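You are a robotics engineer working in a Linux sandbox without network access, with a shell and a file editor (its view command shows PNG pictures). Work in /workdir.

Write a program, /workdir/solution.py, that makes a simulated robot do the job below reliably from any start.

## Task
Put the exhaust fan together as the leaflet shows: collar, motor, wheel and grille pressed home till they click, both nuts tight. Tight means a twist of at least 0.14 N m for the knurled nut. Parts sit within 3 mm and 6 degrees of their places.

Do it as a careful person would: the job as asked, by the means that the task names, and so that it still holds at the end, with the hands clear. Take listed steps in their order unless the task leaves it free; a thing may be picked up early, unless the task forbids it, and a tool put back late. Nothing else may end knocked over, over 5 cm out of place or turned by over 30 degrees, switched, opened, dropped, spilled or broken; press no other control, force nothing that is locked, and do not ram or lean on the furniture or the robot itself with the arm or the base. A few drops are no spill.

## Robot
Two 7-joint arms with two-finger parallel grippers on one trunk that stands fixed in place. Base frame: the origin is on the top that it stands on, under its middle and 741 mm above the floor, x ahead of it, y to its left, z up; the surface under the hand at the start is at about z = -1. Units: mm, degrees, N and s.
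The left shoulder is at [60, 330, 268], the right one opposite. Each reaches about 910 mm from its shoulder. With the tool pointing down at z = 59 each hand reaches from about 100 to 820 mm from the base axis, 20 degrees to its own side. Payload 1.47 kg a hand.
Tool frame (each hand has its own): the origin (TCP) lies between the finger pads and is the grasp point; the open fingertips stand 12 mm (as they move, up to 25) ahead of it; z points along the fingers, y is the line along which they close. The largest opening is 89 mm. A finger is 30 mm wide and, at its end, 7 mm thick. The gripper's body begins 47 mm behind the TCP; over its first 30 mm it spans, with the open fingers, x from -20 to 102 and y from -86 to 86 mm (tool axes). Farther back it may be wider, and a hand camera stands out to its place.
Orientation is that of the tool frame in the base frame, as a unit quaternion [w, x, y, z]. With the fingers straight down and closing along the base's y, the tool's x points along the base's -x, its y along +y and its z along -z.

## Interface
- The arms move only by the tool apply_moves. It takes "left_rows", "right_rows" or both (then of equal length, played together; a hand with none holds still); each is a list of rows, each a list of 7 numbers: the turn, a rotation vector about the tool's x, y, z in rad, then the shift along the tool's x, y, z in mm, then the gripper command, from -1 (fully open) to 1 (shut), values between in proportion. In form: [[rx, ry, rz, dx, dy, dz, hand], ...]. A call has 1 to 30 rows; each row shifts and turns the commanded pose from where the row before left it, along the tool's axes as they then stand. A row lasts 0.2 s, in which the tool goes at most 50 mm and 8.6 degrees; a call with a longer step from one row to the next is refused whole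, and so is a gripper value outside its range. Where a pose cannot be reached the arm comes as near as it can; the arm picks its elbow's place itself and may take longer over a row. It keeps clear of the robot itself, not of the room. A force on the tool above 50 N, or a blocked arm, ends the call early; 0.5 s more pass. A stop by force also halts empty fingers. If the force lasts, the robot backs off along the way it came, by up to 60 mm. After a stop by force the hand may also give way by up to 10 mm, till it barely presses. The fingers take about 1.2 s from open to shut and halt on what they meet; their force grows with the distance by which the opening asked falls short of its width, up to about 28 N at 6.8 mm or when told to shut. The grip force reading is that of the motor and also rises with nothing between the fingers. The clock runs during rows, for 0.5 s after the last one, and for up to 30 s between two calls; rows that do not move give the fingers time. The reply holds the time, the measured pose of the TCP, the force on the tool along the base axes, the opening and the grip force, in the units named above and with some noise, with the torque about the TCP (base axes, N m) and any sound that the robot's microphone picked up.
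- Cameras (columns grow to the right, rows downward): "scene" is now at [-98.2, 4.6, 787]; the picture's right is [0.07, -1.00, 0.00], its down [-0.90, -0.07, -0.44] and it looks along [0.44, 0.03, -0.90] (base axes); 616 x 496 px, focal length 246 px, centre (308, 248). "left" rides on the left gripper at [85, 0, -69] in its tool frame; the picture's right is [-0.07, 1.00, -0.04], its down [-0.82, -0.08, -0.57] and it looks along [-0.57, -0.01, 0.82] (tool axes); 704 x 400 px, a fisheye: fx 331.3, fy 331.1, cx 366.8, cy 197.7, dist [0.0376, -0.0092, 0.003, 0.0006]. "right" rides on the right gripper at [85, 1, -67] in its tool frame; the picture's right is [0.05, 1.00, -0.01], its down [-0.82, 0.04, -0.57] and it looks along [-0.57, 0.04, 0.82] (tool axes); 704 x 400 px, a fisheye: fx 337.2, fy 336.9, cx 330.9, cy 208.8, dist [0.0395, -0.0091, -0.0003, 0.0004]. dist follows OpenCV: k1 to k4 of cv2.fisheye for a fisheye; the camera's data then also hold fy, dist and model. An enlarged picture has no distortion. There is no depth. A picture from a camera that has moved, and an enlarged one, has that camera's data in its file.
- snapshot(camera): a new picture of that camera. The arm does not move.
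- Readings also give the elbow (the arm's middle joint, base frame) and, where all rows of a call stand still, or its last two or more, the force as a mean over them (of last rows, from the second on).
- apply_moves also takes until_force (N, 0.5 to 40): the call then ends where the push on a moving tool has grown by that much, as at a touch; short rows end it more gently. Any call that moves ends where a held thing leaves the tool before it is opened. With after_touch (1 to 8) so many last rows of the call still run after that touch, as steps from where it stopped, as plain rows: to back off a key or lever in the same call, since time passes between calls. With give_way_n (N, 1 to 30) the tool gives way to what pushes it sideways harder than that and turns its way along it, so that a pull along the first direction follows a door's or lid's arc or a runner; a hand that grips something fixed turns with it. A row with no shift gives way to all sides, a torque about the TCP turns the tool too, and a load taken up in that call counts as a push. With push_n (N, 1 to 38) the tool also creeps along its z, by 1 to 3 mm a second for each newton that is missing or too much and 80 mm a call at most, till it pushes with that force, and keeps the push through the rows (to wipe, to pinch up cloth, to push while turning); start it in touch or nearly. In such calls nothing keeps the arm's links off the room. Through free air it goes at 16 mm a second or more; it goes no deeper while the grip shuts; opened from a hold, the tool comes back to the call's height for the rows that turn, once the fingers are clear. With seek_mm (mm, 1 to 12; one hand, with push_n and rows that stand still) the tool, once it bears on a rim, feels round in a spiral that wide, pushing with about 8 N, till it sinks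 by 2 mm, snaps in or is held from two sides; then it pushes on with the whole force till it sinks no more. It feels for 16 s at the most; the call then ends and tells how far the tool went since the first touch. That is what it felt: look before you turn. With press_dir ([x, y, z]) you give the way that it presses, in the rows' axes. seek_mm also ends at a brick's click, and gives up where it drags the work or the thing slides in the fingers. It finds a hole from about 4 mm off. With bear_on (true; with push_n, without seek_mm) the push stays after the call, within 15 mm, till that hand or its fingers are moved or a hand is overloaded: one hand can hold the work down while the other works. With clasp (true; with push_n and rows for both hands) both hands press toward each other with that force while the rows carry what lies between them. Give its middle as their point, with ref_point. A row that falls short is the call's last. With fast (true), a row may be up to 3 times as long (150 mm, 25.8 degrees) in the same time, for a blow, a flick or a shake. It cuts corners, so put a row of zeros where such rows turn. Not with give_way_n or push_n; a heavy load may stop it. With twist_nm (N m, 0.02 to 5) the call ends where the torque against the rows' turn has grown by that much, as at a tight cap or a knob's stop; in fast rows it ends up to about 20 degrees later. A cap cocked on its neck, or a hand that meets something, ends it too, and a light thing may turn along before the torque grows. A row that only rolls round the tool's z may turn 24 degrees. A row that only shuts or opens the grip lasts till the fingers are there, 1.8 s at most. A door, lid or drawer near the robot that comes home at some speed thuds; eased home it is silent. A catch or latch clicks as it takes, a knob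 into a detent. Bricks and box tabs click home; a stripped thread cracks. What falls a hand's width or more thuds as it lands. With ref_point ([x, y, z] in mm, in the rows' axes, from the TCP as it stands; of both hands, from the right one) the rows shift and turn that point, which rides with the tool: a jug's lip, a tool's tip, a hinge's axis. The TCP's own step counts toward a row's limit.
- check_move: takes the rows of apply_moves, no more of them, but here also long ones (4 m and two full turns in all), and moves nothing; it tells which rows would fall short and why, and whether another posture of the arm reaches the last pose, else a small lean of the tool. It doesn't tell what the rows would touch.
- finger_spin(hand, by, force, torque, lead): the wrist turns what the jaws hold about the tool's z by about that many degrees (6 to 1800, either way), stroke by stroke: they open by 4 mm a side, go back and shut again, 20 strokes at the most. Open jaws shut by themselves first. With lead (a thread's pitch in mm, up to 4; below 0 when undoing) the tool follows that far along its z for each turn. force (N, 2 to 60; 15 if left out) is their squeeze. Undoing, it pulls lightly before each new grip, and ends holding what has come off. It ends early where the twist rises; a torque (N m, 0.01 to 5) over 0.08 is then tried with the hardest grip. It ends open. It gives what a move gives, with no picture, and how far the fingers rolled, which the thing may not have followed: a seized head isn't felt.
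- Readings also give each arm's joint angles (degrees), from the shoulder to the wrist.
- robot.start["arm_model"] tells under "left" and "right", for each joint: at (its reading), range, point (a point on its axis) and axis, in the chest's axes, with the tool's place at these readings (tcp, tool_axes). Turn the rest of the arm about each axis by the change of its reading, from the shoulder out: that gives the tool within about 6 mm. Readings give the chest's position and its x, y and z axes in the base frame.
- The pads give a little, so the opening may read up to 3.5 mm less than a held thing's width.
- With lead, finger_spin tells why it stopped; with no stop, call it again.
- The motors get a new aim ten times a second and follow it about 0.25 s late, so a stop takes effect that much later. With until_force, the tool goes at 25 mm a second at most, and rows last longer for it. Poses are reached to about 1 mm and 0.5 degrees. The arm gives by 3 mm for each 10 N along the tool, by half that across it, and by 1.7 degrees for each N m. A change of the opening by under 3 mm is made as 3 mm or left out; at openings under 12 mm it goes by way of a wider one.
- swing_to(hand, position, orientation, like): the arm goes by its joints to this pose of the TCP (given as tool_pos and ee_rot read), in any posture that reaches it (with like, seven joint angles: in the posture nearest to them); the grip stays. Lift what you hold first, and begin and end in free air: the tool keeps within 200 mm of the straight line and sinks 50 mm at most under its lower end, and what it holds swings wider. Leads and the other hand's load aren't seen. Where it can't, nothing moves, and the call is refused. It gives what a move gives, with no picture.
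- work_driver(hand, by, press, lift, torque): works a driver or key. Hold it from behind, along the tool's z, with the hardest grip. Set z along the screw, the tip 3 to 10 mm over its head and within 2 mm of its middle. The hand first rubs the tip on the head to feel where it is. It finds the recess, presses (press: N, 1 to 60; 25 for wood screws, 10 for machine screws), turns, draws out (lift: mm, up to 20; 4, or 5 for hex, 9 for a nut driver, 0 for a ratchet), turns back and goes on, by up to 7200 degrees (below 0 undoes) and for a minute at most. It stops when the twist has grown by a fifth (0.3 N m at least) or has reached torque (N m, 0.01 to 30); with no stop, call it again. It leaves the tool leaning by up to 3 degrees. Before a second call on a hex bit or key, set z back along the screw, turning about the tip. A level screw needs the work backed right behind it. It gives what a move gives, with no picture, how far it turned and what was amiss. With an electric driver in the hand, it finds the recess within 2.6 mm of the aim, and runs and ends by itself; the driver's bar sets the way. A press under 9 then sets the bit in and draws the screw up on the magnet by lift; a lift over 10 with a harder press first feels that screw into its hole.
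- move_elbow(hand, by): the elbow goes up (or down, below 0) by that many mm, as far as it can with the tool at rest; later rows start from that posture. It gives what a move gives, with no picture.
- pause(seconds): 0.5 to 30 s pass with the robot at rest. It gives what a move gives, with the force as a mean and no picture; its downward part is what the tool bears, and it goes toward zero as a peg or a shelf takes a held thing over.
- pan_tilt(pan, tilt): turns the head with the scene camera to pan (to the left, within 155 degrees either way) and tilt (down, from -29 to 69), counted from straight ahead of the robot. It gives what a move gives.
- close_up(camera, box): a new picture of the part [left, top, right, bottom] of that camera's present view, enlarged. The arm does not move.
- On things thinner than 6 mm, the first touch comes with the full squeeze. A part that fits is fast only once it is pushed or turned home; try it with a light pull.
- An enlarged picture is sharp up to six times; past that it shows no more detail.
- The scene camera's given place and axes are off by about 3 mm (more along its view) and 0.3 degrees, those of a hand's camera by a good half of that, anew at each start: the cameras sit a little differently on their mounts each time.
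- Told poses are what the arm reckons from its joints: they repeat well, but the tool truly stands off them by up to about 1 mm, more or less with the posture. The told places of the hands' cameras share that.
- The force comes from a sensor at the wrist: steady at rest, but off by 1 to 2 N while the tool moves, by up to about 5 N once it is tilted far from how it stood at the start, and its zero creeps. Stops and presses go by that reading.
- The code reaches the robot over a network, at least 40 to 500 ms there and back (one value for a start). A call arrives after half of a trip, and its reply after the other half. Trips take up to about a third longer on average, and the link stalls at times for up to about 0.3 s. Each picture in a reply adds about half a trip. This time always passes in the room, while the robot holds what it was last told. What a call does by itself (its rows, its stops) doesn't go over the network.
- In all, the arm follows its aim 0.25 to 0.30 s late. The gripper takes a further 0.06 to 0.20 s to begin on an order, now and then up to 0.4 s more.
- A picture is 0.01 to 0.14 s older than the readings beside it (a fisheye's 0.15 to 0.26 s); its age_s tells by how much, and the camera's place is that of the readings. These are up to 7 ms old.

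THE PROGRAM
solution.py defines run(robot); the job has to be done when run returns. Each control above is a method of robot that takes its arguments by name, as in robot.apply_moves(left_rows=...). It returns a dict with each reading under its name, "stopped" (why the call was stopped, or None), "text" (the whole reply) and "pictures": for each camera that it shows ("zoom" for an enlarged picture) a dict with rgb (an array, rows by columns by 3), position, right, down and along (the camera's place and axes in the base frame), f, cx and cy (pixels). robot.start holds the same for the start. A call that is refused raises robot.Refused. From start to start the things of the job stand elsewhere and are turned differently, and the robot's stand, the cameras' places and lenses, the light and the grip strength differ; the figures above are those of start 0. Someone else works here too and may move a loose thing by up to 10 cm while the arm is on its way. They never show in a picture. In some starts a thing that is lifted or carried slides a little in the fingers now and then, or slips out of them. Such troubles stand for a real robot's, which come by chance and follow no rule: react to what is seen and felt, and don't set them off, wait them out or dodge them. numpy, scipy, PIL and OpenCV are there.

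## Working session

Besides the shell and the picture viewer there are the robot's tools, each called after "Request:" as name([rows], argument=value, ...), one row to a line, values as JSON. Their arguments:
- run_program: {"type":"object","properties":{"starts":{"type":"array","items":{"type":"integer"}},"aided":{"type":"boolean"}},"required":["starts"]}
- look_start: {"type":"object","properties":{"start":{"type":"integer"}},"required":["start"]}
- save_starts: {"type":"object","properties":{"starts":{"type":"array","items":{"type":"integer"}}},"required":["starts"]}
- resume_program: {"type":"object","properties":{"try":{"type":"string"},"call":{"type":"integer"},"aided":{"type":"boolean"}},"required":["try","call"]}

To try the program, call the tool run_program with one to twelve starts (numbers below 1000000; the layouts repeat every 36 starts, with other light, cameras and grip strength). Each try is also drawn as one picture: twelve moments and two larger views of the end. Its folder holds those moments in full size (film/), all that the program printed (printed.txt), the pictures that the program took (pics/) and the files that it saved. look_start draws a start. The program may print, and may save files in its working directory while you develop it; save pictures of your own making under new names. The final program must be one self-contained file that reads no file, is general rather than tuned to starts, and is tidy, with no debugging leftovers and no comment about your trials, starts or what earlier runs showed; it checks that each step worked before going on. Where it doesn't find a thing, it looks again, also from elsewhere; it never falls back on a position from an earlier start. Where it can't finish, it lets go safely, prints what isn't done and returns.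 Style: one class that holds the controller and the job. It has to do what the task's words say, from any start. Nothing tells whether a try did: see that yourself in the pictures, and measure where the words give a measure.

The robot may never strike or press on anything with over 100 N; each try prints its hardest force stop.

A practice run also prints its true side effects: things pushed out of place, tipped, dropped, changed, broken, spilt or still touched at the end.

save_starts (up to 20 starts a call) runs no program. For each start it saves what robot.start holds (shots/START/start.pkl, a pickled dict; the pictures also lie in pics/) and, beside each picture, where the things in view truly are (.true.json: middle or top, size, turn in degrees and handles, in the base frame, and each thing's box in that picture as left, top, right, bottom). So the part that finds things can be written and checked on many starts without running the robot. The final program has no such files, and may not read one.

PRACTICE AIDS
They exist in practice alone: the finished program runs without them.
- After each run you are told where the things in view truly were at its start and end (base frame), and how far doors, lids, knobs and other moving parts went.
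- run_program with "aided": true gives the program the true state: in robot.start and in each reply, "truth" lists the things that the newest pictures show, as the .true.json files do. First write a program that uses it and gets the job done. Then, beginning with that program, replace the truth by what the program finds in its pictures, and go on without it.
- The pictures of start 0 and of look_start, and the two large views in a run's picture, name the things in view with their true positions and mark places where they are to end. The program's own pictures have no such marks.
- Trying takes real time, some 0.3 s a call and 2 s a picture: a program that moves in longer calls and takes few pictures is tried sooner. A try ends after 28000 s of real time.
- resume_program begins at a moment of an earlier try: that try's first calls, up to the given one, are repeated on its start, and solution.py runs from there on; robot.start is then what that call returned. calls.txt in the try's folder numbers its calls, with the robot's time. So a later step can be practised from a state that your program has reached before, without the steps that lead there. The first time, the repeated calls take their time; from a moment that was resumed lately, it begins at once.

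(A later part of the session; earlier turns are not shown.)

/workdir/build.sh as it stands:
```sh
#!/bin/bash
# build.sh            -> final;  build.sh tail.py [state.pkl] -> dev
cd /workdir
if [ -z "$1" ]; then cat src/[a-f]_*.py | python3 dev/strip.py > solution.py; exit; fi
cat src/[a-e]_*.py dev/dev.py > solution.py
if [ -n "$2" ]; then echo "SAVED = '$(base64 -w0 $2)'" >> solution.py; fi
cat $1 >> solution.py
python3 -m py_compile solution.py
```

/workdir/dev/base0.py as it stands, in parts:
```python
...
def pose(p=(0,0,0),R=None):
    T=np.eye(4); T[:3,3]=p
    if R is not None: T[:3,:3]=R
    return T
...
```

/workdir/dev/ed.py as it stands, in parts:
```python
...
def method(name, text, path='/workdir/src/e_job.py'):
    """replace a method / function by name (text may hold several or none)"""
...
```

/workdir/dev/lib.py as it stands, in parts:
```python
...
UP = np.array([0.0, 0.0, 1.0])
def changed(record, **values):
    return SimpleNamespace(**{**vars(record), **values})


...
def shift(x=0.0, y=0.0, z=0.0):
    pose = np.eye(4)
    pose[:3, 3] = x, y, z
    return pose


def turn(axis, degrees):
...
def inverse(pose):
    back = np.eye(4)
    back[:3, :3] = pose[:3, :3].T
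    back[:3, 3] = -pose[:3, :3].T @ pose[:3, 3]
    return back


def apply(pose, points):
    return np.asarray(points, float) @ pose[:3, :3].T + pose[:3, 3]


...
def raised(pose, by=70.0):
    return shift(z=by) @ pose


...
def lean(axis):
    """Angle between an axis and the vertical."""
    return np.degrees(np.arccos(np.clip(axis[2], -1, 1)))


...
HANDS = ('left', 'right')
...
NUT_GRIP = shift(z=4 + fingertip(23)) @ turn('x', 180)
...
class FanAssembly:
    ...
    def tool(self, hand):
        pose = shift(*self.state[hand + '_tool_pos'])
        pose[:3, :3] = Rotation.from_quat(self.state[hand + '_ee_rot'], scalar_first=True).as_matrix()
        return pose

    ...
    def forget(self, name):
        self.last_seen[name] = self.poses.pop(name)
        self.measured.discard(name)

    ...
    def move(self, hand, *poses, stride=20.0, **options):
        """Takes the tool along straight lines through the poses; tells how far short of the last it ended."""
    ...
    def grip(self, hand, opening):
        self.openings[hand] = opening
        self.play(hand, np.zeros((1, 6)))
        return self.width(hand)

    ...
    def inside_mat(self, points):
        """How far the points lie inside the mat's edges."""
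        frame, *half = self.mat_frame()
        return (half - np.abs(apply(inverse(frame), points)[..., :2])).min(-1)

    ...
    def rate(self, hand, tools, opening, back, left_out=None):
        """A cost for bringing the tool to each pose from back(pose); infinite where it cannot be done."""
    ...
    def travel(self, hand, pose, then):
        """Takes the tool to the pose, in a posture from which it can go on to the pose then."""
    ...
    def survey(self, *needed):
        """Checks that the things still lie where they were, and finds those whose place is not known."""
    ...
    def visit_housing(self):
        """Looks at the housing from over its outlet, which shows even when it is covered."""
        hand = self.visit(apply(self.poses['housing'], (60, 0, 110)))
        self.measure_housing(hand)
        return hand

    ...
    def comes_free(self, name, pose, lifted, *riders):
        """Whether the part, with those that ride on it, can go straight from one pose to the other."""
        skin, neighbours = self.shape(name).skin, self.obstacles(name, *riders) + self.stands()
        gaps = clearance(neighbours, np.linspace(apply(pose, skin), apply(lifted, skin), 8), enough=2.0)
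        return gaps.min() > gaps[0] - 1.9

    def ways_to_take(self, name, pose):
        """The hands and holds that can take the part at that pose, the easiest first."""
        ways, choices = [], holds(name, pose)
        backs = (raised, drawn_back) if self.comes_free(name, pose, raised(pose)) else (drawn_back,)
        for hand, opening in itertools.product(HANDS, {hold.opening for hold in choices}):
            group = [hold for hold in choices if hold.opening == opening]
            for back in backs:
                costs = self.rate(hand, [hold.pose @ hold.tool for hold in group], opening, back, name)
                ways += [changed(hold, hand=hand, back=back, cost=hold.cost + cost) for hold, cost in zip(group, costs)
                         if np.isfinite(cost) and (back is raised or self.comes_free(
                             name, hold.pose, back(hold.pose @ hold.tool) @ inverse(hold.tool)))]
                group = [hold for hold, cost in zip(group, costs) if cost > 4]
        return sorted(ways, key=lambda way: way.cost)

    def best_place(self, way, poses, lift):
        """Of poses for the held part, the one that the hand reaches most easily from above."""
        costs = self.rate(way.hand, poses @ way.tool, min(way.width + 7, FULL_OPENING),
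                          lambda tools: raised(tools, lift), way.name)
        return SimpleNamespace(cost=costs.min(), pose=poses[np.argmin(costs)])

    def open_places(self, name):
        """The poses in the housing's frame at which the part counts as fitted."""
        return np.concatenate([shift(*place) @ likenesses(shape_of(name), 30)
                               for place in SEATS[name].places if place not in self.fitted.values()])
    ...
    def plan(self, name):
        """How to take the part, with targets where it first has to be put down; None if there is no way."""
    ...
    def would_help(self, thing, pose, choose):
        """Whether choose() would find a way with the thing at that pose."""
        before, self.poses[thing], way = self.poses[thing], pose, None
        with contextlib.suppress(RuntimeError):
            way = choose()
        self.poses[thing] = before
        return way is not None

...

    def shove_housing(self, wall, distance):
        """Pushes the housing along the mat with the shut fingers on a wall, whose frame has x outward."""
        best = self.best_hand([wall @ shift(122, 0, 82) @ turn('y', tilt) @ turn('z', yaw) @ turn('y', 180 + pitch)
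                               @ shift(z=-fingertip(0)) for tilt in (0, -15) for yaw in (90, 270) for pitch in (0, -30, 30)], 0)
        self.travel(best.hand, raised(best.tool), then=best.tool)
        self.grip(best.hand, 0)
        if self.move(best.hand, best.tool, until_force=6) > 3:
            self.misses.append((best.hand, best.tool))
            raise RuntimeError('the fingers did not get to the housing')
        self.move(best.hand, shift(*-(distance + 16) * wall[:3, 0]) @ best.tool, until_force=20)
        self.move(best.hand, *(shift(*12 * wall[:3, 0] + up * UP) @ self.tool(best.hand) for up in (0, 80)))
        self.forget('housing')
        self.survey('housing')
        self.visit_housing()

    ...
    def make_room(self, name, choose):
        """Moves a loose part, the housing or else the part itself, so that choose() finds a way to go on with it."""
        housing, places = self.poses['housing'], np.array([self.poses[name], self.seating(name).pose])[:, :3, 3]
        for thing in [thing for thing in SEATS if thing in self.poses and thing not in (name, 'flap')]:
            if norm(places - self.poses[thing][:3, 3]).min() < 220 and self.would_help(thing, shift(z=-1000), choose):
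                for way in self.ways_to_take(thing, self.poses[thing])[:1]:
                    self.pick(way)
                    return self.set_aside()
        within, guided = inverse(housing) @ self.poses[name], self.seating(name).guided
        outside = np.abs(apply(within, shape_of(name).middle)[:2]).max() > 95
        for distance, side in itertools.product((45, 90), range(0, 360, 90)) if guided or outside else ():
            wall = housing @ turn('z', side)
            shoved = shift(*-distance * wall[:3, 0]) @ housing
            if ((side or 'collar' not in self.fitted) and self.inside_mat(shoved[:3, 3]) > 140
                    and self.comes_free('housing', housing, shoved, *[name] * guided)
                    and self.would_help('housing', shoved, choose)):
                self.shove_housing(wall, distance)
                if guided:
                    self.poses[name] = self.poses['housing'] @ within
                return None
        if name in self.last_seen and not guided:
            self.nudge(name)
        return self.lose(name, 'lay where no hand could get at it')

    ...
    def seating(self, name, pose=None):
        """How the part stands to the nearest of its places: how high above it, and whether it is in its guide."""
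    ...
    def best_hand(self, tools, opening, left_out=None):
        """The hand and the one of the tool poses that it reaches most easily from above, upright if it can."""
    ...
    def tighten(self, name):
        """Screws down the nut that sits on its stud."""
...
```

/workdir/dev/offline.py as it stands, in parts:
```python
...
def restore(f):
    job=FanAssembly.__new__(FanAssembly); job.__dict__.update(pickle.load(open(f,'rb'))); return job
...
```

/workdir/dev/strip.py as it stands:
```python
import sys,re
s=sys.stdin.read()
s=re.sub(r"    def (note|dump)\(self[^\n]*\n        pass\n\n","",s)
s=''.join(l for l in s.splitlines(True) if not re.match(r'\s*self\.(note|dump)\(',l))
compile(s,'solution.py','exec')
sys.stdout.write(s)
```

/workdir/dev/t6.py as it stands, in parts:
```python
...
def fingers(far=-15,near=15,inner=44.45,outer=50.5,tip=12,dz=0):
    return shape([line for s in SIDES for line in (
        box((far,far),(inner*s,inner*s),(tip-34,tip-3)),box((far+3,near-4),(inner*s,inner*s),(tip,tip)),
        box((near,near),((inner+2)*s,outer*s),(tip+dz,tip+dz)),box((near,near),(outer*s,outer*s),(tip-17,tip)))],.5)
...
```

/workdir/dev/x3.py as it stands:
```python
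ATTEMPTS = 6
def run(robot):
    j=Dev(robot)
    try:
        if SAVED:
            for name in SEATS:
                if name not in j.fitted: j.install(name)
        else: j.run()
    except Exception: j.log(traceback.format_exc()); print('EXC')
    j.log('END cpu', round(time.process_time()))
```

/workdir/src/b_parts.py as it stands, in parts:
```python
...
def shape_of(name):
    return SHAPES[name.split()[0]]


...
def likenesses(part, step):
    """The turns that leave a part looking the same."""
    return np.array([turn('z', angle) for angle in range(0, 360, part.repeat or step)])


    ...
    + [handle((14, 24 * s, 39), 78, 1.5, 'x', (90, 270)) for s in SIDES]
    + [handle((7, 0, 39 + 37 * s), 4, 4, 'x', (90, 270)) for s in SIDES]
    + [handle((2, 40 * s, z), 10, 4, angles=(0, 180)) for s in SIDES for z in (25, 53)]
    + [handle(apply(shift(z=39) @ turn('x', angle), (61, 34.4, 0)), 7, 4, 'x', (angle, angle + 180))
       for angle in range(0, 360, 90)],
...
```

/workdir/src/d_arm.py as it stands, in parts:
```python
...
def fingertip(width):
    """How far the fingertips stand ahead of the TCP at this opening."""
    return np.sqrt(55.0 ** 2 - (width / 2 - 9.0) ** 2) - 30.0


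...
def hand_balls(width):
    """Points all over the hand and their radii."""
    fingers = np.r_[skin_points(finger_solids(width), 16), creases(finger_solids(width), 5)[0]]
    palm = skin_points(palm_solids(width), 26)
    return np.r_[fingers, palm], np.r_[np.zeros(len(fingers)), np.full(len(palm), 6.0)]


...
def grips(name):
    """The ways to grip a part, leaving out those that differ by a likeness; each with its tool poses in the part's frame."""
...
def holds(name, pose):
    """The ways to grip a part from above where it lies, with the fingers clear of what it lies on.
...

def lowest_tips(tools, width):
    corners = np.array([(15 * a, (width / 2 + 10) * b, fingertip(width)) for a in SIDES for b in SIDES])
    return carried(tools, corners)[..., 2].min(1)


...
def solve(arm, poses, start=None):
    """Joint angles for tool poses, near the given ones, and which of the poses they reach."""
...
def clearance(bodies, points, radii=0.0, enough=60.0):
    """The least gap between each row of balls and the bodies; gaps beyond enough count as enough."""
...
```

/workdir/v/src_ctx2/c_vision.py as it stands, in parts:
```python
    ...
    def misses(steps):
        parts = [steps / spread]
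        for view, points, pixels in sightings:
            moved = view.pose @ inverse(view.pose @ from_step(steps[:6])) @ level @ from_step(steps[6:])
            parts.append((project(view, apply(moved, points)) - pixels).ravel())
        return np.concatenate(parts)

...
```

```bash
cd /workdir && timeout 400 python3 -m dev.t_rest collar wheel | cut -c1-120; ./build.sh dev/x3.py
```

```text
456
collar 0 l8/0/spot0(0) seat lean 0 4s
collar 1 l76/45/spot0(10) seat lean 60 14s
collar 2 l78/30/spot0(11)>90 r8/45/spot0(5) seat lean 45 18s
collar 3 l78/30/spot0(11)>90 l78/45/spot0(8) seat lean 45 26s
collar 4 l78/6/spot0(6)>90 l8/45/spot0(5) seat lean 45 18s
collar 5 l8/6/spot0(5)>90 l8/45/spot0(4) seat lean 45 8s
wheel 0 l24/0/spot0(2) seat lean 0 1s
wheel 1 r24/45/spot0(5) seat lean 45 0s
wheel 2 FAIL 0s
```

Request:
run_program(starts=[52,55,56,59,60,61])

```text
start 52: the program ran to its end; ended at 945 s after 427 calls; force stops 0; side effects: none; picture: runs/031_start52/film.png
truly, at the start (base frame, mm): fan housing middle [289.0, 308.0, 51.0], turned -6.0 degrees; damper flap middle [183.0, -182.0, 49.0], turned -144.0 degrees; inlet plate middle [416.0, -181.0, 9.0], turned 8.0 degrees; duct collar middle [170.0, -42.0, 31.0], turned -151.0 degrees; fan motor middle [476.0, 327.0, 25.0], turned -96.0 degrees; blower wheel middle [66.0, 507.0, 20.0], turned -112.0 degrees; knurled nut middle [308.0, 8.0, 6.0], turned 15.0 degrees; knurled nut middle [255.0, 142.0, 6.0], turned 35.0 degrees; fan grille middle [478.0, 552.0, 25.0], turned -95.0 degrees; leaflet middle [673.0, 176.0, 130.0], turned -92.0 degrees
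truly, at the end (base frame, mm): fan housing middle [289.0, 309.0, 51.0], turned -6.0 degrees; damper flap middle [402.0, 296.0, 56.0], turned 174.0 degrees; inlet plate middle [285.0, 309.0, 104.0], turned -6.0 degrees; duct collar middle [414.0, 295.0, 50.0], turned -6.0 degrees; fan motor middle [285.0, 309.0, 29.0], turned -147.0 degrees; blower wheel middle [285.0, 309.0, 58.0], turned -179.0 degrees; knurled nut middle [363.0, 301.0, 103.0], turned 31.0 degrees; knurled nut middle [206.0, 317.0, 108.0], turned 105.0 degrees; fan grille middle [478.0, 552.0, 25.0], turned -95.0 degrees
Trying again, as the collar slipped out of the fingers.
Trying again, as the collar is no longer where it was.
Trying again, as no hand reaches the place.
Trying again, as no hand reaches the place.
Trying again, as no hand reaches the place.
Trying again, as no hand reaches the place.
Trying again, as no hand reaches the place.
Trying again, as no hand reaches the place.
Stopped, as the nut 2 could not be fitted. Not done: nut 2, grille.

start 55: the program ran to its end; ended at 1097 s after 496 calls; force stops 0; side effects: none; picture: runs/031_start55/film.png
truly, at the start (base frame, mm): fan housing middle [319.0, 228.0, 52.0], turned -94.0 degrees; damper flap middle [178.0, -185.0, 50.0], turned -92.0 degrees; inlet plate middle [427.0, -32.0, 10.0], turned 176.0 degrees; duct collar middle [198.0, 451.0, 32.0], turned 19.0 degrees; fan motor middle [63.0, 144.0, 26.0], turned 144.0 degrees; blower wheel middle [178.0, -28.0, 21.0], turned 22.0 degrees; knurled nut middle [180.0, 231.0, 7.0], turned 64.0 degrees; knurled nut middle [281.0, -149.0, 7.0], turned -7.0 degrees; fan grille middle [408.0, 505.0, 26.0], turned -94.0 degrees; leaflet middle [652.0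, 245.0, 131.0], turned -87.0 degrees; slotted block middle [178.0, -186.0, 16.0], turned -92.0 degrees
truly, at the end (base frame, mm): fan housing middle [362.0, 222.0, 52.0], turned -98.0 degrees; damper flap middle [345.0, 112.0, 57.0], turned -99.0 degrees; inlet plate middle [363.0, 227.0, 105.0], turned -99.0 degrees; duct collar middle [343.0, 98.0, 51.0], turned -99.0 degrees; fan motor middle [362.0, 227.0, 30.0], turned 76.0 degrees; blower wheel middle [362.0, 227.0, 59.0], turned -2.0 degrees; knurled nut middle [351.0, 149.0, 104.0], turned 105.0 degrees; fan grille middle [362.0, 227.0, 115.0], turned -98.0 degrees
Trying again, as the nut 2 slipped out of the fingers.
Trying again, as the nut 2 lay where no hand could get at it.
The fan is assembled.

start 56: the program ran to its end; ended at 996 s after 424 calls; force stops 0; side effects: none; picture: runs/031_start56/film.png
truly, at the start (base frame, mm): fan housing middle [275.0, -65.0, 50.0], turned -82.0 degrees; damper flap middle [296.0, -486.0, 48.0], turned -48.0 degrees; inlet plate middle [516.0, -458.0, 8.0], turned -113.0 degrees; duct collar middle [239.0, -312.0, 30.0], turned 87.0 degrees; fan motor middle [467.0, 88.0, 24.0], turned -31.0 degrees; blower wheel middle [162.0, 184.0, 19.0], turned 25.0 degrees; knurled nut middle [260.0, -400.0, 5.0], turned -156.0 degrees; knurled nut middle [22.0, -230.0, 5.0], turned 64.0 degrees; fan grille middle [449.0, 274.0, 24.0], turned 176.0 degrees; slotted block middle [297.0, -487.0, 14.0], turned -48.0 degrees; leaflet middle [683.0, -74.0, 129.0], turned -89.0 degrees
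truly, at the end (base frame, mm): fan housing middle [274.0, -64.0, 50.0], turned -82.0 degrees; damper flap middle [290.0, -174.0, 55.0], turned 98.0 degrees; inlet plate middle [274.0, -59.0, 103.0], turned -82.0 degrees; duct collar middle [292.0, -188.0, 49.0], turned -82.0 degrees; fan motor middle [273.0, -59.0, 28.0], turned -82.0 degrees; blower wheel middle [273.0, -59.0, 57.0], turned 78.0 degrees; fan grille middle [273.0, -59.0, 114.0], turned -172.0 degrees
The fan is assembled.

start 59: the program ran to its end; ended at 957 s after 385 calls; force stops 0; side effects: none; picture: runs/031_start59/film.png
truly, at the start (base frame, mm): fan housing middle [389.0, -84.0, 48.0], turned 32.0 degrees; damper flap middle [230.0, -403.0, 47.0], turned -117.0 degrees; inlet plate middle [483.0, -323.0, 6.0], turned 13.0 degrees; duct collar middle [438.0, -571.0, 29.0], turned -77.0 degrees; fan motor middle [216.0, 187.0, 23.0], turned 25.0 degrees; blower wheel middle [92.0, 125.0, 18.0], turned 166.0 degrees; knurled nut middle [125.0, -187.0, 3.0], turned -156.0 degrees; knurled nut middle [295.0, -297.0, 3.0], turned -28.0 degrees; fan grille middle [383.0, 209.0, 23.0], turned -75.0 degrees; leaflet middle [668.0, -66.0, 127.0], turned -85.0 degrees; slotted block middle [230.0, -404.0, 13.0], turned -117.0 degrees
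truly, at the end (base frame, mm): fan housing middle [388.0, -84.0, 48.0], turned 32.0 degrees; damper flap middle [484.0, -25.0, 54.0], turned 31.0 degrees; inlet plate middle [384.0, -86.0, 101.0], turned -149.0 degrees; duct collar middle [495.0, -18.0, 48.0], turned 32.0 degrees; fan motor middle [384.0, -86.0, 27.0], turned -19.0 degrees; blower wheel middle [384.0, -86.0, 56.0], turned -178.0 degrees; knurled nut middle [317.0, -127.0, 100.0], turned 74.0 degrees; knurled nut middle [452.0, -45.0, 100.0], turned 5.0 degrees; fan grille middle [384.0, -86.0, 112.0], turned -149.0 degrees
The fan is assembled.

start 60: the program ran to its end; ended at 954 s after 443 calls; force stops 0; side effects: none; picture: runs/031_start60/film.png
truly, at the start (base frame, mm): fan housing middle [211.0, -56.0, 48.0], turned -78.0 degrees; damper flap middle [369.0, -441.0, 46.0], turned -111.0 degrees; inlet plate middle [538.0, -408.0, 6.0], turned 9.0 degrees; duct collar middle [69.0, 150.0, 28.0], turned -55.0 degrees; fan motor middle [390.0, -70.0, 22.0], turned -58.0 degrees; blower wheel middle [435.0, -198.0, 17.0], turned 93.0 degrees; knurled nut middle [225.0, -288.0, 3.0], turned 25.0 degrees; knurled nut middle [467.0, -104.0, 3.0], turned -122.0 degrees; fan grille middle [356.0, 289.0, 22.0], turned 81.0 degrees; slotted block middle [369.0, -443.0, 12.0], turned -111.0 degrees; leaflet middle [688.0, -17.0, 127.0], turned -84.0 degrees
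truly, at the end (base frame, mm): fan housing middle [210.0, -48.0, 48.0], turned -77.0 degrees; damper flap middle [236.0, -159.0, 53.0], turned -77.0 degrees; inlet plate middle [210.0, -43.0, 101.0], turned 103.0 degrees; duct collar middle [238.0, -171.0, 47.0], turned -77.0 degrees; fan motor middle [210.0, -44.0, 26.0], turned -150.0 degrees; blower wheel middle [210.0, -44.0, 55.0], turned 150.0 degrees; knurled nut middle [192.0, 33.0, 100.0], turned 100.0 degrees; knurled nut middle [227.0, -121.0, 100.0], turned -156.0 degrees; fan grille middle [210.0, -44.0, 111.0], turned 13.0 degrees
Trying again, as the collar is no longer where it was.
The fan is assembled.

start 61: the program ran to its end; ended at 1022 s after 411 calls; force stops 0; side effects: none; picture: runs/031_start61/film.png
truly, at the start (base frame, mm): fan housing middle [281.0, -48.0, 50.0], turned -87.0 degrees; damper flap middle [271.0, -465.0, 48.0], turned -96.0 degrees; inlet plate middle [479.0, -426.0, 8.0], turned -18.0 degrees; duct collar middle [393.0, -235.0, 30.0], turned 51.0 degrees; fan motor middle [94.0, -148.0, 24.0], turned 147.0 degrees; blower wheel middle [197.0, 214.0, 19.0], turned 2.0 degrees; knurled nut middle [477.0, -127.0, 5.0], turned 73.0 degrees; knurled nut middle [147.0, -279.0, 5.0], turned 58.0 degrees; fan grille middle [378.0, 254.0, 24.0], turned -98.0 degrees; leaflet middle [659.0, -53.0, 129.0], turned -87.0 degrees; slotted block middle [271.0, -466.0, 14.0], turned -96.0 degrees
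truly, at the end (base frame, mm): fan housing middle [288.0, -37.0, 50.0], turned -84.0 degrees; damper flap middle [300.0, -149.0, 55.0], turned -84.0 degrees; inlet plate middle [287.0, -32.0, 103.0], turned -84.0 degrees; duct collar middle [301.0, -161.0, 49.0], turned -83.0 degrees; fan motor middle [287.0, -33.0, 28.0], turned 95.0 degrees; blower wheel middle [287.0, -33.0, 57.0], turned 9.0 degrees; knurled nut middle [279.0, 46.0, 102.0], turned 51.0 degrees; knurled nut middle [296.0, -111.0, 102.0], turned -157.0 degrees; fan grille middle [287.0, -33.0, 113.0], turned -174.0 degrees
Trying again, as the fingers did not get to the nut 1.
Trying again, as the right arm was stopped on its way.
The fan is assembled.
```

```bash
cd /workdir && sed -n '/nut 2_0/,/nut 2_1/p' runs/031_start52/log.txt | tail -7 | cut -c1-150;  ./lg 031_start61 160 | grep -v search | sed -n '/nut 1_0/,/nut 2_0/p' | head -14; grep -B3 "arm was stopped" runs/031_start61/log.txt | cut -c1-300; grep "measure housing\|REL" runs/031_start61/log.txt | sed -n '1,22p' | awk '{if($1=="REL")print $2; else {sub(/.*[0-9] \[/,""); sub(/\] d.*/,""); printf "%s |", $0}}' | sed 's/  */ /g'
```

```text
360 867.9 apply r [206.3,317.2,132.0] F[0.01,0.54,-0.43] T[-0.03,0.02,0.01] w30.0/0.1  
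361 870.3 apply r [206.9,316.5,208.7] F[0.3,0.4,-0.8] T[-0.06,0.08,0.02] w30.0/0.3  
   measure housing 0.81/0.50 [285.78 309.02  -2.82] d [ 0.02  0.2   0.06 -0.01 -0.02  0.02] o059_housing.jpg
   measure nut 2 0.86/1.00 [207.08 317.3  100.19] d [-0.71  0.19  0.99  0.46  0.19 -0.11] o060_nut2.jpg
   TROUBLE no hand reaches the place
   cpu 230
== state 365 nut 2_1
== state 236 nut 1_0
 PLAN nut 1 left 23 (10, np.int64(8)) 6.3 False
 measure nut 1 0.78/1.00 [ 149.55 -278.78 -1.75] d [-0.77 -2.54 -0.01 -0. 0. -0.14] o043_nut1.jpg
249 456.9 apply l [153.3,-281.7,101.1] F[2.4,0.4,0.7] w37.1/0.2 uf6 left hand out of reach, approached as far as the arm can: row 1 (row 1: the arm would meet t
 TROUBLE the fingers did not get to the nut 1
 cpu 89
== state 250 nut 1_1
 PLAN nut 1 right 23 (34, np.int64(8)) 7.7 False
 RAISED in swing_to swing_to was refused: it found no way there; nothing moved 466.3 [377.8 446. 560.6] None
 RAISED in swing_to swing_to was refused: it found no way there; nothing moved 474.7 [ 350.1 -318.3 339.8] None
 RAISED in swing_to swing_to was refused: it found no way there; nothing moved 476.7 [ 268.9 -277.3 216.9] None
261 479.7 apply r [156.9,-277.5,105.4] F[-0.3,0.2,0.3] w20.5/0.0 right hand out of reach, approached as far as the arm can: row 9 (row 9: the arm would meet the
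 TROUBLE the right arm was stopped on its way
 cpu 91
260 476.7 swing r [268.9,-277.3,216.9] q[11,-31,0,146,3,88,4] dq1 w20.5/0.0  
   RAISED in swing_to swing_to was refused: it found no way there; nothing moved 476.7 [ 268.9 -277.3  216.9] None
261 479.7 apply r [156.9,-277.5,105.4] F[-0.3,0.2,0.3] T[-0.03,-0.05,0.02] w20.5/0.0  right hand out of reach, approached as far as the arm can: row 9 (row 9: the arm would meet the robot's body; short by 6.0 mm and 0.0 degrees)
   TROUBLE the right arm was stopped on its way
280.95 -42.1 -2.84 |280.84 -44.48 -4.66 |286.92 -34.67 -4.77 |287.41 -33.22 -2.72 |287.67 -33.37 -2.84 |collar
287.44 -32.89 -2.67 |287.59 -32.99 -2.85 |287.36 -33.17 -2.85 |287.4 -32.82 -2.85 |flap
286.93 -33.44 -4.06 |287.27 -33.27 -4.02 |287.15 -33.37 -4.06 |287.47 -33.2 -4.09 |motor
287.86 -33.27 -3.43 |287.85 -33.15 -3.21 |287.27 -32.72 -3.35 |287.5 -32.81 -3.15 |wheel
286.8 -31.9 -1.74 |
```

```bash
cd /workdir && ./lg 031_start55 140 | grep -v "search.* 0\.[0-4]./" | sed -n '/nut 2_0/,/grille_0/p' | head -32
```

```text
== state 304 nut 2_0
 PLAN nut 2 left 23 (12, np.int64(4)) 2.6 False
 measure nut 2 0.87/1.00 [ 281.67 -149.21 -1.47] d [-2.66 5.93 -0. 0. 0. 0.02] o053_nut2.jpg
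 RAISED in swing_to the nut 2 slipped out of the fingers 636.5 [496.3 42.4 146.8] stopped (left hand): the held thing left the tool; the com
 TROUBLE the nut 2 slipped out of the fingers
 cpu 84
== state 321 nut 2_1
 search nut 2 0.65/1.00 [555.96 66. 9.81] d
 search nut 2 0.56/1.00 [558.42 67.59 15.06] d
 search nut 2 0.51/1.00 [554.59 69.22 0.52] d
 search nut 2 0.51/1.00 [548.08 60.58 8.39] d
 search nut 2 0.80/1.00 [558.02 60.21 17.05] d
371 721.2 apply l [553.4,67.4,44.7] F[0.2,1.1,1.2] w0.0/22.8 uf3 TOUCH
 TROUBLE the nut 2 lay where no hand could get at it
 cpu 107
== state 374 nut 2_2
 search nut 2 0.68/1.00 [533.64 51.48 9.81] d
 PLAN nut 2 right 23 (18, np.int64(4)) 10.8 True
 measure nut 2 0.85/1.00 [536.8 46.31 9.81] d [-0. -0.12 -6.05 -2.68 0. 0. ] o054_nut2.jpg
 load nut 2 0.80/0.73 [452.12 24.9 59.69] d [ 0.5 0.07 -0.64 -0.01 -0.07 0. ] o055_nut2.jpg
394 778.6 apply r [463.1,18.5,26.7] F[0.6,-0.4,0.8] w22.0/28.0 uf3 TOUCH
 PLAN nut 2 right 23 (10, np.int64(7)) 8.2 False
 measure nut 2 0.92/1.00 [452.84 25.07 9.81] d [-0. 0.81 -0.24 -0.06 0. -0. ] o056_nut2.jpg
 load nut 2 0.86/0.76 [376.04 303.6 135.38] d [ 0.19 0.08 -0.35 -0. 0.23 0.01] o057_nut2.jpg
 measure housing 0.70/0.58 [365.47 225.46 -1.63] d [-0.65 1.74 -0.16 0.03 -0.01 0.09] o058_housing.jpg
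 load nut 2 0.86/0.76 [378.38 303.26 118.65] d [ 0.21 -0.08 -0.12 -0.01 0.05 -0.01] o059_nut2.jpg
419 843.9 apply r [384.2,288.5,129.6] F[-0.5,-2.8,0.4] w22.0/27.6 {'until_force': 3.5} TOUCH
 left [ 0.3 -0.36 9.25 0.25 -0.36 0.09]
420 845.7 apply r [384.1,288.3,129.4] F[-1.78,-5.49,6.09] w22.0/28.0 {'push_n': 8, 'give_way_n': 2}
 left [ 0.39 -0.27 9.21 0.05 -0.9 0.13]
422 848.9 apply r [384.5,288.3,130.3] F[-0.4,-2.5,0.5] w22.0/28.0 {'until_force': 3.5} TOUCH
 left [-0.29 -0.78 9.76 0.06 0.32 -0.35]
```

```bash
cd /workdir && ./lg 031_start61 160 | grep -v search | sed -n '/collar_0/,/flap_0/p' | head -18; ./lg 031_start61 160 | grep -v search | sed -n '/nut 1_2/,/nut 2_0/p' | head -5; grep "^24[789] " runs/031_start61/log.txt | cut -c1-330; ./lg 031_start60 160 | grep -v search | sed -n '/collar_1/,/flap_0/p' | head -14 | tail -9
```

```text
== state 8 collar_0
 measure housing 0.86/0.99 [280.95 -42.1 -2.84] d [-3.93 -0.42 2.16 -0.05 0.18 -0.21] o001_housing.jpg
 PLAN collar right 7 (336, np.int64(0)) 9.5 False
 measure collar 0.81/1.00 [ 361.65 -274.85 -3.89] d [-1.06 -2.48 0.61 -0.41 -0.09 -0.1 ] o002_collar.jpg
 load collar 0.81/0.94 [ 283.73 -140.92 114.69] d [-1.42 -1.83 0.61 -0.03 -0.89 0.56] o003_collar.jpg
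 measure housing 0.78/0.40 [280.84 -44.48 -4.66] d [ 2.38 -0.22 -1.8 -0. -0.07 0.07] o004_housing.jpg
 load collar 0.83/0.95 [ 285.37 -143.89 69.64] d [-0.03 -0.3 0.03 -0.1 0.04 -0.05] o005_collar.jpg
42 117.3 apply r [326.1,-223.8,45.0] F[-0.9,0.6,1.6] w2.5/24.5 {'until_force': 3.5} TOUCH
 left [ 0.05 1.29 3.1 -0.12 0.16 -0.12]
 measure housing 0.69/0.79 [286.92 -34.67 -4.77] d [-9.52 6.52 -0.14 0. -0.16 3.86] o006_housing.jpg
 measure collar 0.81/0.90 [ 297.48 -129.54 -0.12] d [-10.04 11.37 -0.89 -0.04 -0.3 4.1 ] o007_collar.jpg
 measure housing 0.82/0.68 [287.41 -33.22 -2.72] d [-1.39 0.66 2.06 -0.01 0.11 0.09] o008_housing.jpg
56 142.2 apply r [300.9,-146.6,103.4] F[-0.7,-0.2,0.8] w0.0/22.8 uf5 TOUCH
57 144.3 apply r [301.3,-146.6,103.0] F[-2.11,-1.48,7.71] w0.0/22.5 {'push_n': 8, 'give_way_n': 2}
58 146.4 apply r [301.1,-146.7,101.9] F[-2.81,-1.59,11.55] w0.0/22.2 {'push_n': 13, 'give_way_n': 2} heard: snap
 measure housing 0.84/0.64 [287.67 -33.37 -2.84] d [ 0.18 0.23 -0.13 -0. 0.05 0.01] o009_housing.jpg
 measure collar 0.68/0.87 [ 298.61 -129.04 -1.06] d [ 0.78 0.09 -0.73 0.24 -0.74 0.24] o010_collar.jpg
 REL collar -0.0 [ 0.59 -0.17 -0.52 0.25 -0.8 0.23]
== state 262 nut 1_2
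 PLAN nut 1 left 23 (15, np.int64(7)) 8.4 False
 measure nut 1 0.79/1.00 [ 147.53 -279.16 -1.75] d [-2.02 -0.39 -0. 0. -0. 0. ] o044_nut1.jpg
 load nut 1 0.74/0.96 [ 296.73 -110.53 132.99] d [-0.04 -0.47 -1.92 -0.05 -1.17 -0.02] o045_nut1.jpg
 measure housing 0.73/0.46 [286.79 -32.37 -3.46] d [ 0.47 -0.07 -1.72 0.01 0.01 -0.1 ] o046_housing.jpg
249 456.9 apply l [153.3,-281.7,101.1] F[2.4,0.4,0.7] T[0.01,-0.01,-0.01] w37.1/0.2 {'until_force': 6} left hand out of reach, approached as far as the arm can: row 1 (row 1: the arm would meet the robot's body; short by 16.0 mm and 0.0 degrees)
 PLAN collar left 7.6 (19, np.int64(0)) 0.6 False
 measure collar 0.78/0.97 [434.53 82.26 -6.25] d [ 1.99 -10.92 -0. 0.02 0. 11.2 ] o010_collar.jpg
 load collar 0.82/0.85 [ 233.67 -145.03 110.18] d [ 0.94 0.91 -0.27 0.43 -0.06 0.04] o011_collar.jpg
 measure housing 0.82/0.63 [209.71 -47.35 -6.64] d [ 0.47 0.78 -0.39 0.02 -0.04 0.08] o012_housing.jpg
 load collar 0.86/0.82 [ 231.99 -144.06 68.07] d [ 0.02 -0.17 -0.22 -0.2 0.11 0.12] o013_collar.jpg
99 219.2 apply l [241.0,-181.0,158.7] F[0.1,0.1,-1.2] w9.2/28.1 {'until_force': 3.5} TOUCH
 left [ 0.75 0.31 55.46 0.07 -0.02 -0.08]
100 221.0 apply l [241.0,-180.2,138.1] F[0.15,-0.12,-1.09] w8.9/28.5 {'push_n': 8, 'give_way_n': 2}
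 left [-0.04 0.48 34.87 0.07 -0.02 -0.08]
```

```bash
cd /workdir && python3 - <<'E'
from dev.ed import *
sub(B,"37 * s), 4, 4, 'x'","37 * s), 4, 9, 'x'")
sub(B,"z), 10, 4, angles","z), 10, 9, angles")
sub(B,"(61, 34.4, 0)), 7, 4, 'x'","(61, 35.5, 0)), 5, 9, 'x'")
sub(A,'''def lowest_tips(''','''def slides_off(hold, direction):
    """Whether the open hand can leave the part in a direction that is given in the part's frame."""
    points = apply(hold.tool, hand_balls(hold.opening)[0]) + np.arange(9, 80, 9)[:, None, None] * direction
    return clearance([(shape_of(hold.name).hull, np.eye(4))], points, enough=1.0).min() > -1


def lowest_tips(''')
method('ways_to_take','''
    def ways_to_take(self, name, pose):
        """The hands and holds that can take the part at that pose, from above or along the fingers; the easiest first."""
        ways, choices, rises = [], holds(name, pose), self.comes_free(name, pose, raised(pose))

        def works(hold, back):
            if back is raised:
                return rises and slides_off(hold, hold.pose[2, :3])
            return slides_off(hold, -hold.tool[:3, 2]) and self.comes_free(
                name, hold.pose, back(hold.pose @ hold.tool) @ inverse(hold.tool))

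        for opening in dict.fromkeys(hold.opening for hold in choices):
            limit = min((way.cost for way in ways), default=np.inf) + 5
            for hand in HANDS:
                group = [hold for hold in choices if hold.opening == opening and hold.cost < limit]
                for back in (raised, drawn_back):
                    costs = self.rate(hand, [hold.pose @ hold.tool for hold in group], opening, back, name)
                    costs = [cost if np.isfinite(cost) and works(hold, back) else np.inf for hold, cost in zip(group, costs)]
                    ways += [changed(hold, hand=hand, back=back, cost=hold.cost + cost)
                             for hold, cost in zip(group, costs) if np.isfinite(cost)]
                    group = [hold for hold, cost in zip(group, costs) if cost > 4]
        return sorted(ways, key=lambda way: way.cost)
''')
sub(J,"""                          lambda tools: raised(tools, lift), way.name)
""","""                          lambda tools: raised(tools, lift), way.name)
        while np.isfinite(costs.min()) and not slides_off(way, poses[np.argmin(costs), 2, :3]):
            costs[np.argmin(costs)] = np.inf
""")
method('shove_housing','''
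    def pusher(self, wall):
        """The hand and tool for pushing on a wall of the housing, whose frame has x outward."""
        return self.best_hand([wall @ shift(122, 0, 82) @ turn('y', tilt) @ turn('z', yaw) @ turn('y', 180 + pitch)
                               @ shift(z=-fingertip(0)) for tilt in (0, -15) for yaw in (90, 270) for pitch in (0, -30, 30)], 0)

    def shove_housing(self, wall, distance):
        """Pushes the housing along the mat with the shut fingers."""
        best = self.pusher(wall)
        self.travel(best.hand, raised(best.tool), then=best.tool)
        self.grip(best.hand, 0)
        if self.move(best.hand, best.tool, until_force=6) > 3:
            self.misses.append((best.hand, best.tool))
            raise RuntimeError('the fingers did not get to the housing')
        self.move(best.hand, shift(*-(distance + 16) * wall[:3, 0]) @ best.tool, until_force=20)
        self.move(best.hand, *(shift(*12 * wall[:3, 0] + up * UP) @ self.tool(best.hand) for up in (0, 80)))
        self.forget('housing')
        self.survey('housing')
        self.visit_housing()
''')
sub(J,"""                    and self.would_help('housing', shoved, choose)):""","""                    and self.would_help('housing', housing, functools.partial(self.pusher, wall))
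                    and self.would_help('housing', shoved, choose)):""")
E
cat > dev/t17.py <<'E'
from dev.offline import *
j=restore('runs/030_start55/state_058_collar_2.pkl'); name='collar'
j.poses[name]=j.last_seen[name]; print(len(grips(name)),{g.width for g in grips(name)})
t=time.time(); W=j.ways_to_take(name,j.poses[name]); print([(w.hand,w.width,round(w.cost)) for w in W[:8]],time.time()-t)
w=j.plan(name); print(w and (w.hand,w.width,w.cost,w.targets is not None and lean(w.targets[0][:3,2])),time.time()-t)
j=restore('runs/030_start52/state_344_nut2_1.pkl'); name='nut 2'
j.shove_housing=lambda wall,d: print('shove',wall[:3,0],d)
try: j.tighten(name)
except RuntimeError as e: print(e)
E
python3 -m dev.t17 & timeout 500 python3 -m dev.t_rest collar flap "nut 1" motor; wait
```

```text
456
collar 0 l8/0/spot0(0) seat lean 0 4s
352 {4, 5, 7.6, 10, 75.8, 77.8, 78}
[('right', 10, 10), ('right', 10, 10), ('right', 10, 11), ('right', 10, 11), ('left', 4, 11), ('left', 4, 11), ('left', 4, 11), ('left', 4, 11)] 0.8198869228363037
('right', 10, np.float64(21.212793731362595), np.float64(90.0)) 15.271475315093994
the nut 2 lay where no hand could get at it
collar 1 l78/15/spot0(8)>90 l78/45/spot0(8) seat lean 45 16s
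collar 2 l78/30/spot0(11)>90 r8/45/spot0(5) seat lean 45 10s
collar 3 l78/30/spot0(11)>90 l78/45/spot0(8) seat lean 45 18s
collar 4 l78/6/spot0(6)>90 l8/45/spot0(5) seat lean 45 9s
collar 5 l8/6/spot0(5)>90 l8/45/spot0(4) seat lean 45 5s
flap 0 r32/15/spot0(5) seat lean 15 2s
flap 1 r32/42/spot3(14) seat lean 45 14s
nut 1 0 l23/0/spot4(3) seat lean 0 5s
nut 1 1 l23/0/spot4(10)>90 l23/60/spot7(10) seat lean 30 57s
nut 1 2 r23/60/spot7(19)>90 l23/60/spot7(9) seat lean 30 44s
motor 0 r8/15/spot0(1) seat lean 15 3s
motor 1 r8/0/spot0(12)>90 r8/45/spot0(6)>0 r8/15/spot0(1) seat lean 15 28s
motor 2 r53/11/spot0(14)>90 r8/30/spot0(6)>0 r8/15/spot0(1) seat lean 15 31s
```

```bash
cd /workdir && cat > dev/t17.py <<'E'
from dev.offline import *
j=restore('runs/030_start52/state_344_nut2_1.pkl'); name='nut 2'; housing=j.poses['housing']
nut=raised(shift(*j.seating(name).place),6)
choose=lambda: j.best_hand(j.poses['housing']@nut@likenesses(shape_of(name),30)@NUT_GRIP,37,name)
for distance, side in itertools.product((45, 90), range(0, 360, 90)):
    wall = housing @ turn('z', side); shoved = shift(*-distance * wall[:3, 0]) @ housing
    print(distance,side,j.inside_mat(shoved[:3,3]).round(),j.comes_free('housing',housing,shoved,name),j.would_help('housing', housing, functools.partial(j.pusher, wall)),j.would_help('housing',shoved,choose))
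for r in range(140,220,10):
    print(r,[solve(j.arms['left'],[shift(60+r,330,z)@turn('x',180)])[0][0,3].round() for z in (30,120,130,190)],end=' ')
E
python3 -m dev.t17 | sed 's/np.float64//g'
```

```text
45 0 294.0 True False False
45 90 335.0 True True False
45 180 384.0 True False True
45 270 343.0 True True False
90 0 250.0 False False False
90 90 331.0 True True False
90 180 407.0 True False True
90 270 347.0 False True False
140 [(178.0), (178.0), (178.0), (172.0)] 150 [(178.0), (178.0), (178.0), (171.0)] 160 [(178.0), (178.0), (178.0), (170.0)] 170 [(178.0), (178.0), (178.0), (170.0)] 180 [(178.0), (178.0), (178.0), (169.0)] 190 [(178.0), (178.0), (176.0), (168.0)] 200 [(178.0), (176.0), (175.0), (166.0)] 210 [(178.0), (175.0), (174.0), (165.0)] 
```

```bash
cd /workdir && grep -h "'until_force': 20" runs/0[23]*/log.txt | cut -c1-110; python3 - <<'E'
from dev.ed import *
method('pusher','''
    def pusher(self, wall):
        """The hand and tool for pushing the housing away from a wall, whose frame has x outward.

        The fingers bear on that wall, or else on the plate's handle or the inside of the wall opposite.
        """
        spots = shift(122, 0, 82), shift(42, 0, 105) if 'plate' in self.fitted else shift(-50, 0, 86)
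        return self.best_hand([wall @ spot @ turn('y', tilt) @ turn('z', yaw) @ turn('y', 180 + pitch) @ shift(z=-fingertip(0))
                               for spot in spots for tilt in (0, -15) for yaw in (90, 270) for pitch in (0, -30, 30)], 0)
''')
E
python3 -m dev.t17 | head -8; ./build.sh dev/x3.py
```

```text
269 523.6 apply l [192.0,-3.7,103.4] F[-4.8,2.0,0.5] T[-0.01,0.05,-0.06] w0.0/20.5 {'until_force': 20} 
146 270.7 apply r [241.1,145.7,104.6] F[-0.1,3.1,1.3] T[-0.02,-0.02,-0.01] w0.0/17.3 {'until_force': 20} 
306 514.8 apply l [172.7,42.4,104.9] F[-4.1,0.8,1.2] T[-0.08,0.06,-0.02] w0.0/22.6 {'until_force': 20} 
273 515.7 apply l [225.7,-84.7,105.5] F[-1.7,4.5,0.9] T[-0.04,-0.02,-0.03] w0.0/19.9 {'until_force': 20} 
24 68.1 apply r [509.4,-158.3,101.9] F[0.1,-1.3,0.6] T[-0.02,-0.03,-0.02] w0.0/21.2 {'until_force': 20} 
24 62.8 apply r [509.0,-157.8,101.3] F[-0.2,-0.9,0.3] T[-0.03,-0.03,-0.01] w0.0/21.4 {'until_force': 20} 
236 426.0 apply l [112.0,102.7,105.4] F[-4.1,1.3,1.3] T[0.0,-0.04,0.03] w0.0/20.6 {'until_force': 20} 
253 390.9 apply l [258.8,240.5,105.2] F[-4.6,0.5,4.9] T[-0.11,0.09,-0.04] w0.0/22.9 {'until_force': 20} 
45 0 294.0 True True False
45 90 335.0 True True False
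45 180 384.0 True True True
45 270 343.0 True True False
90 0 250.0 False True False
90 90 331.0 True True False
90 180 407.0 True True True
90 270 347.0 False True False
```

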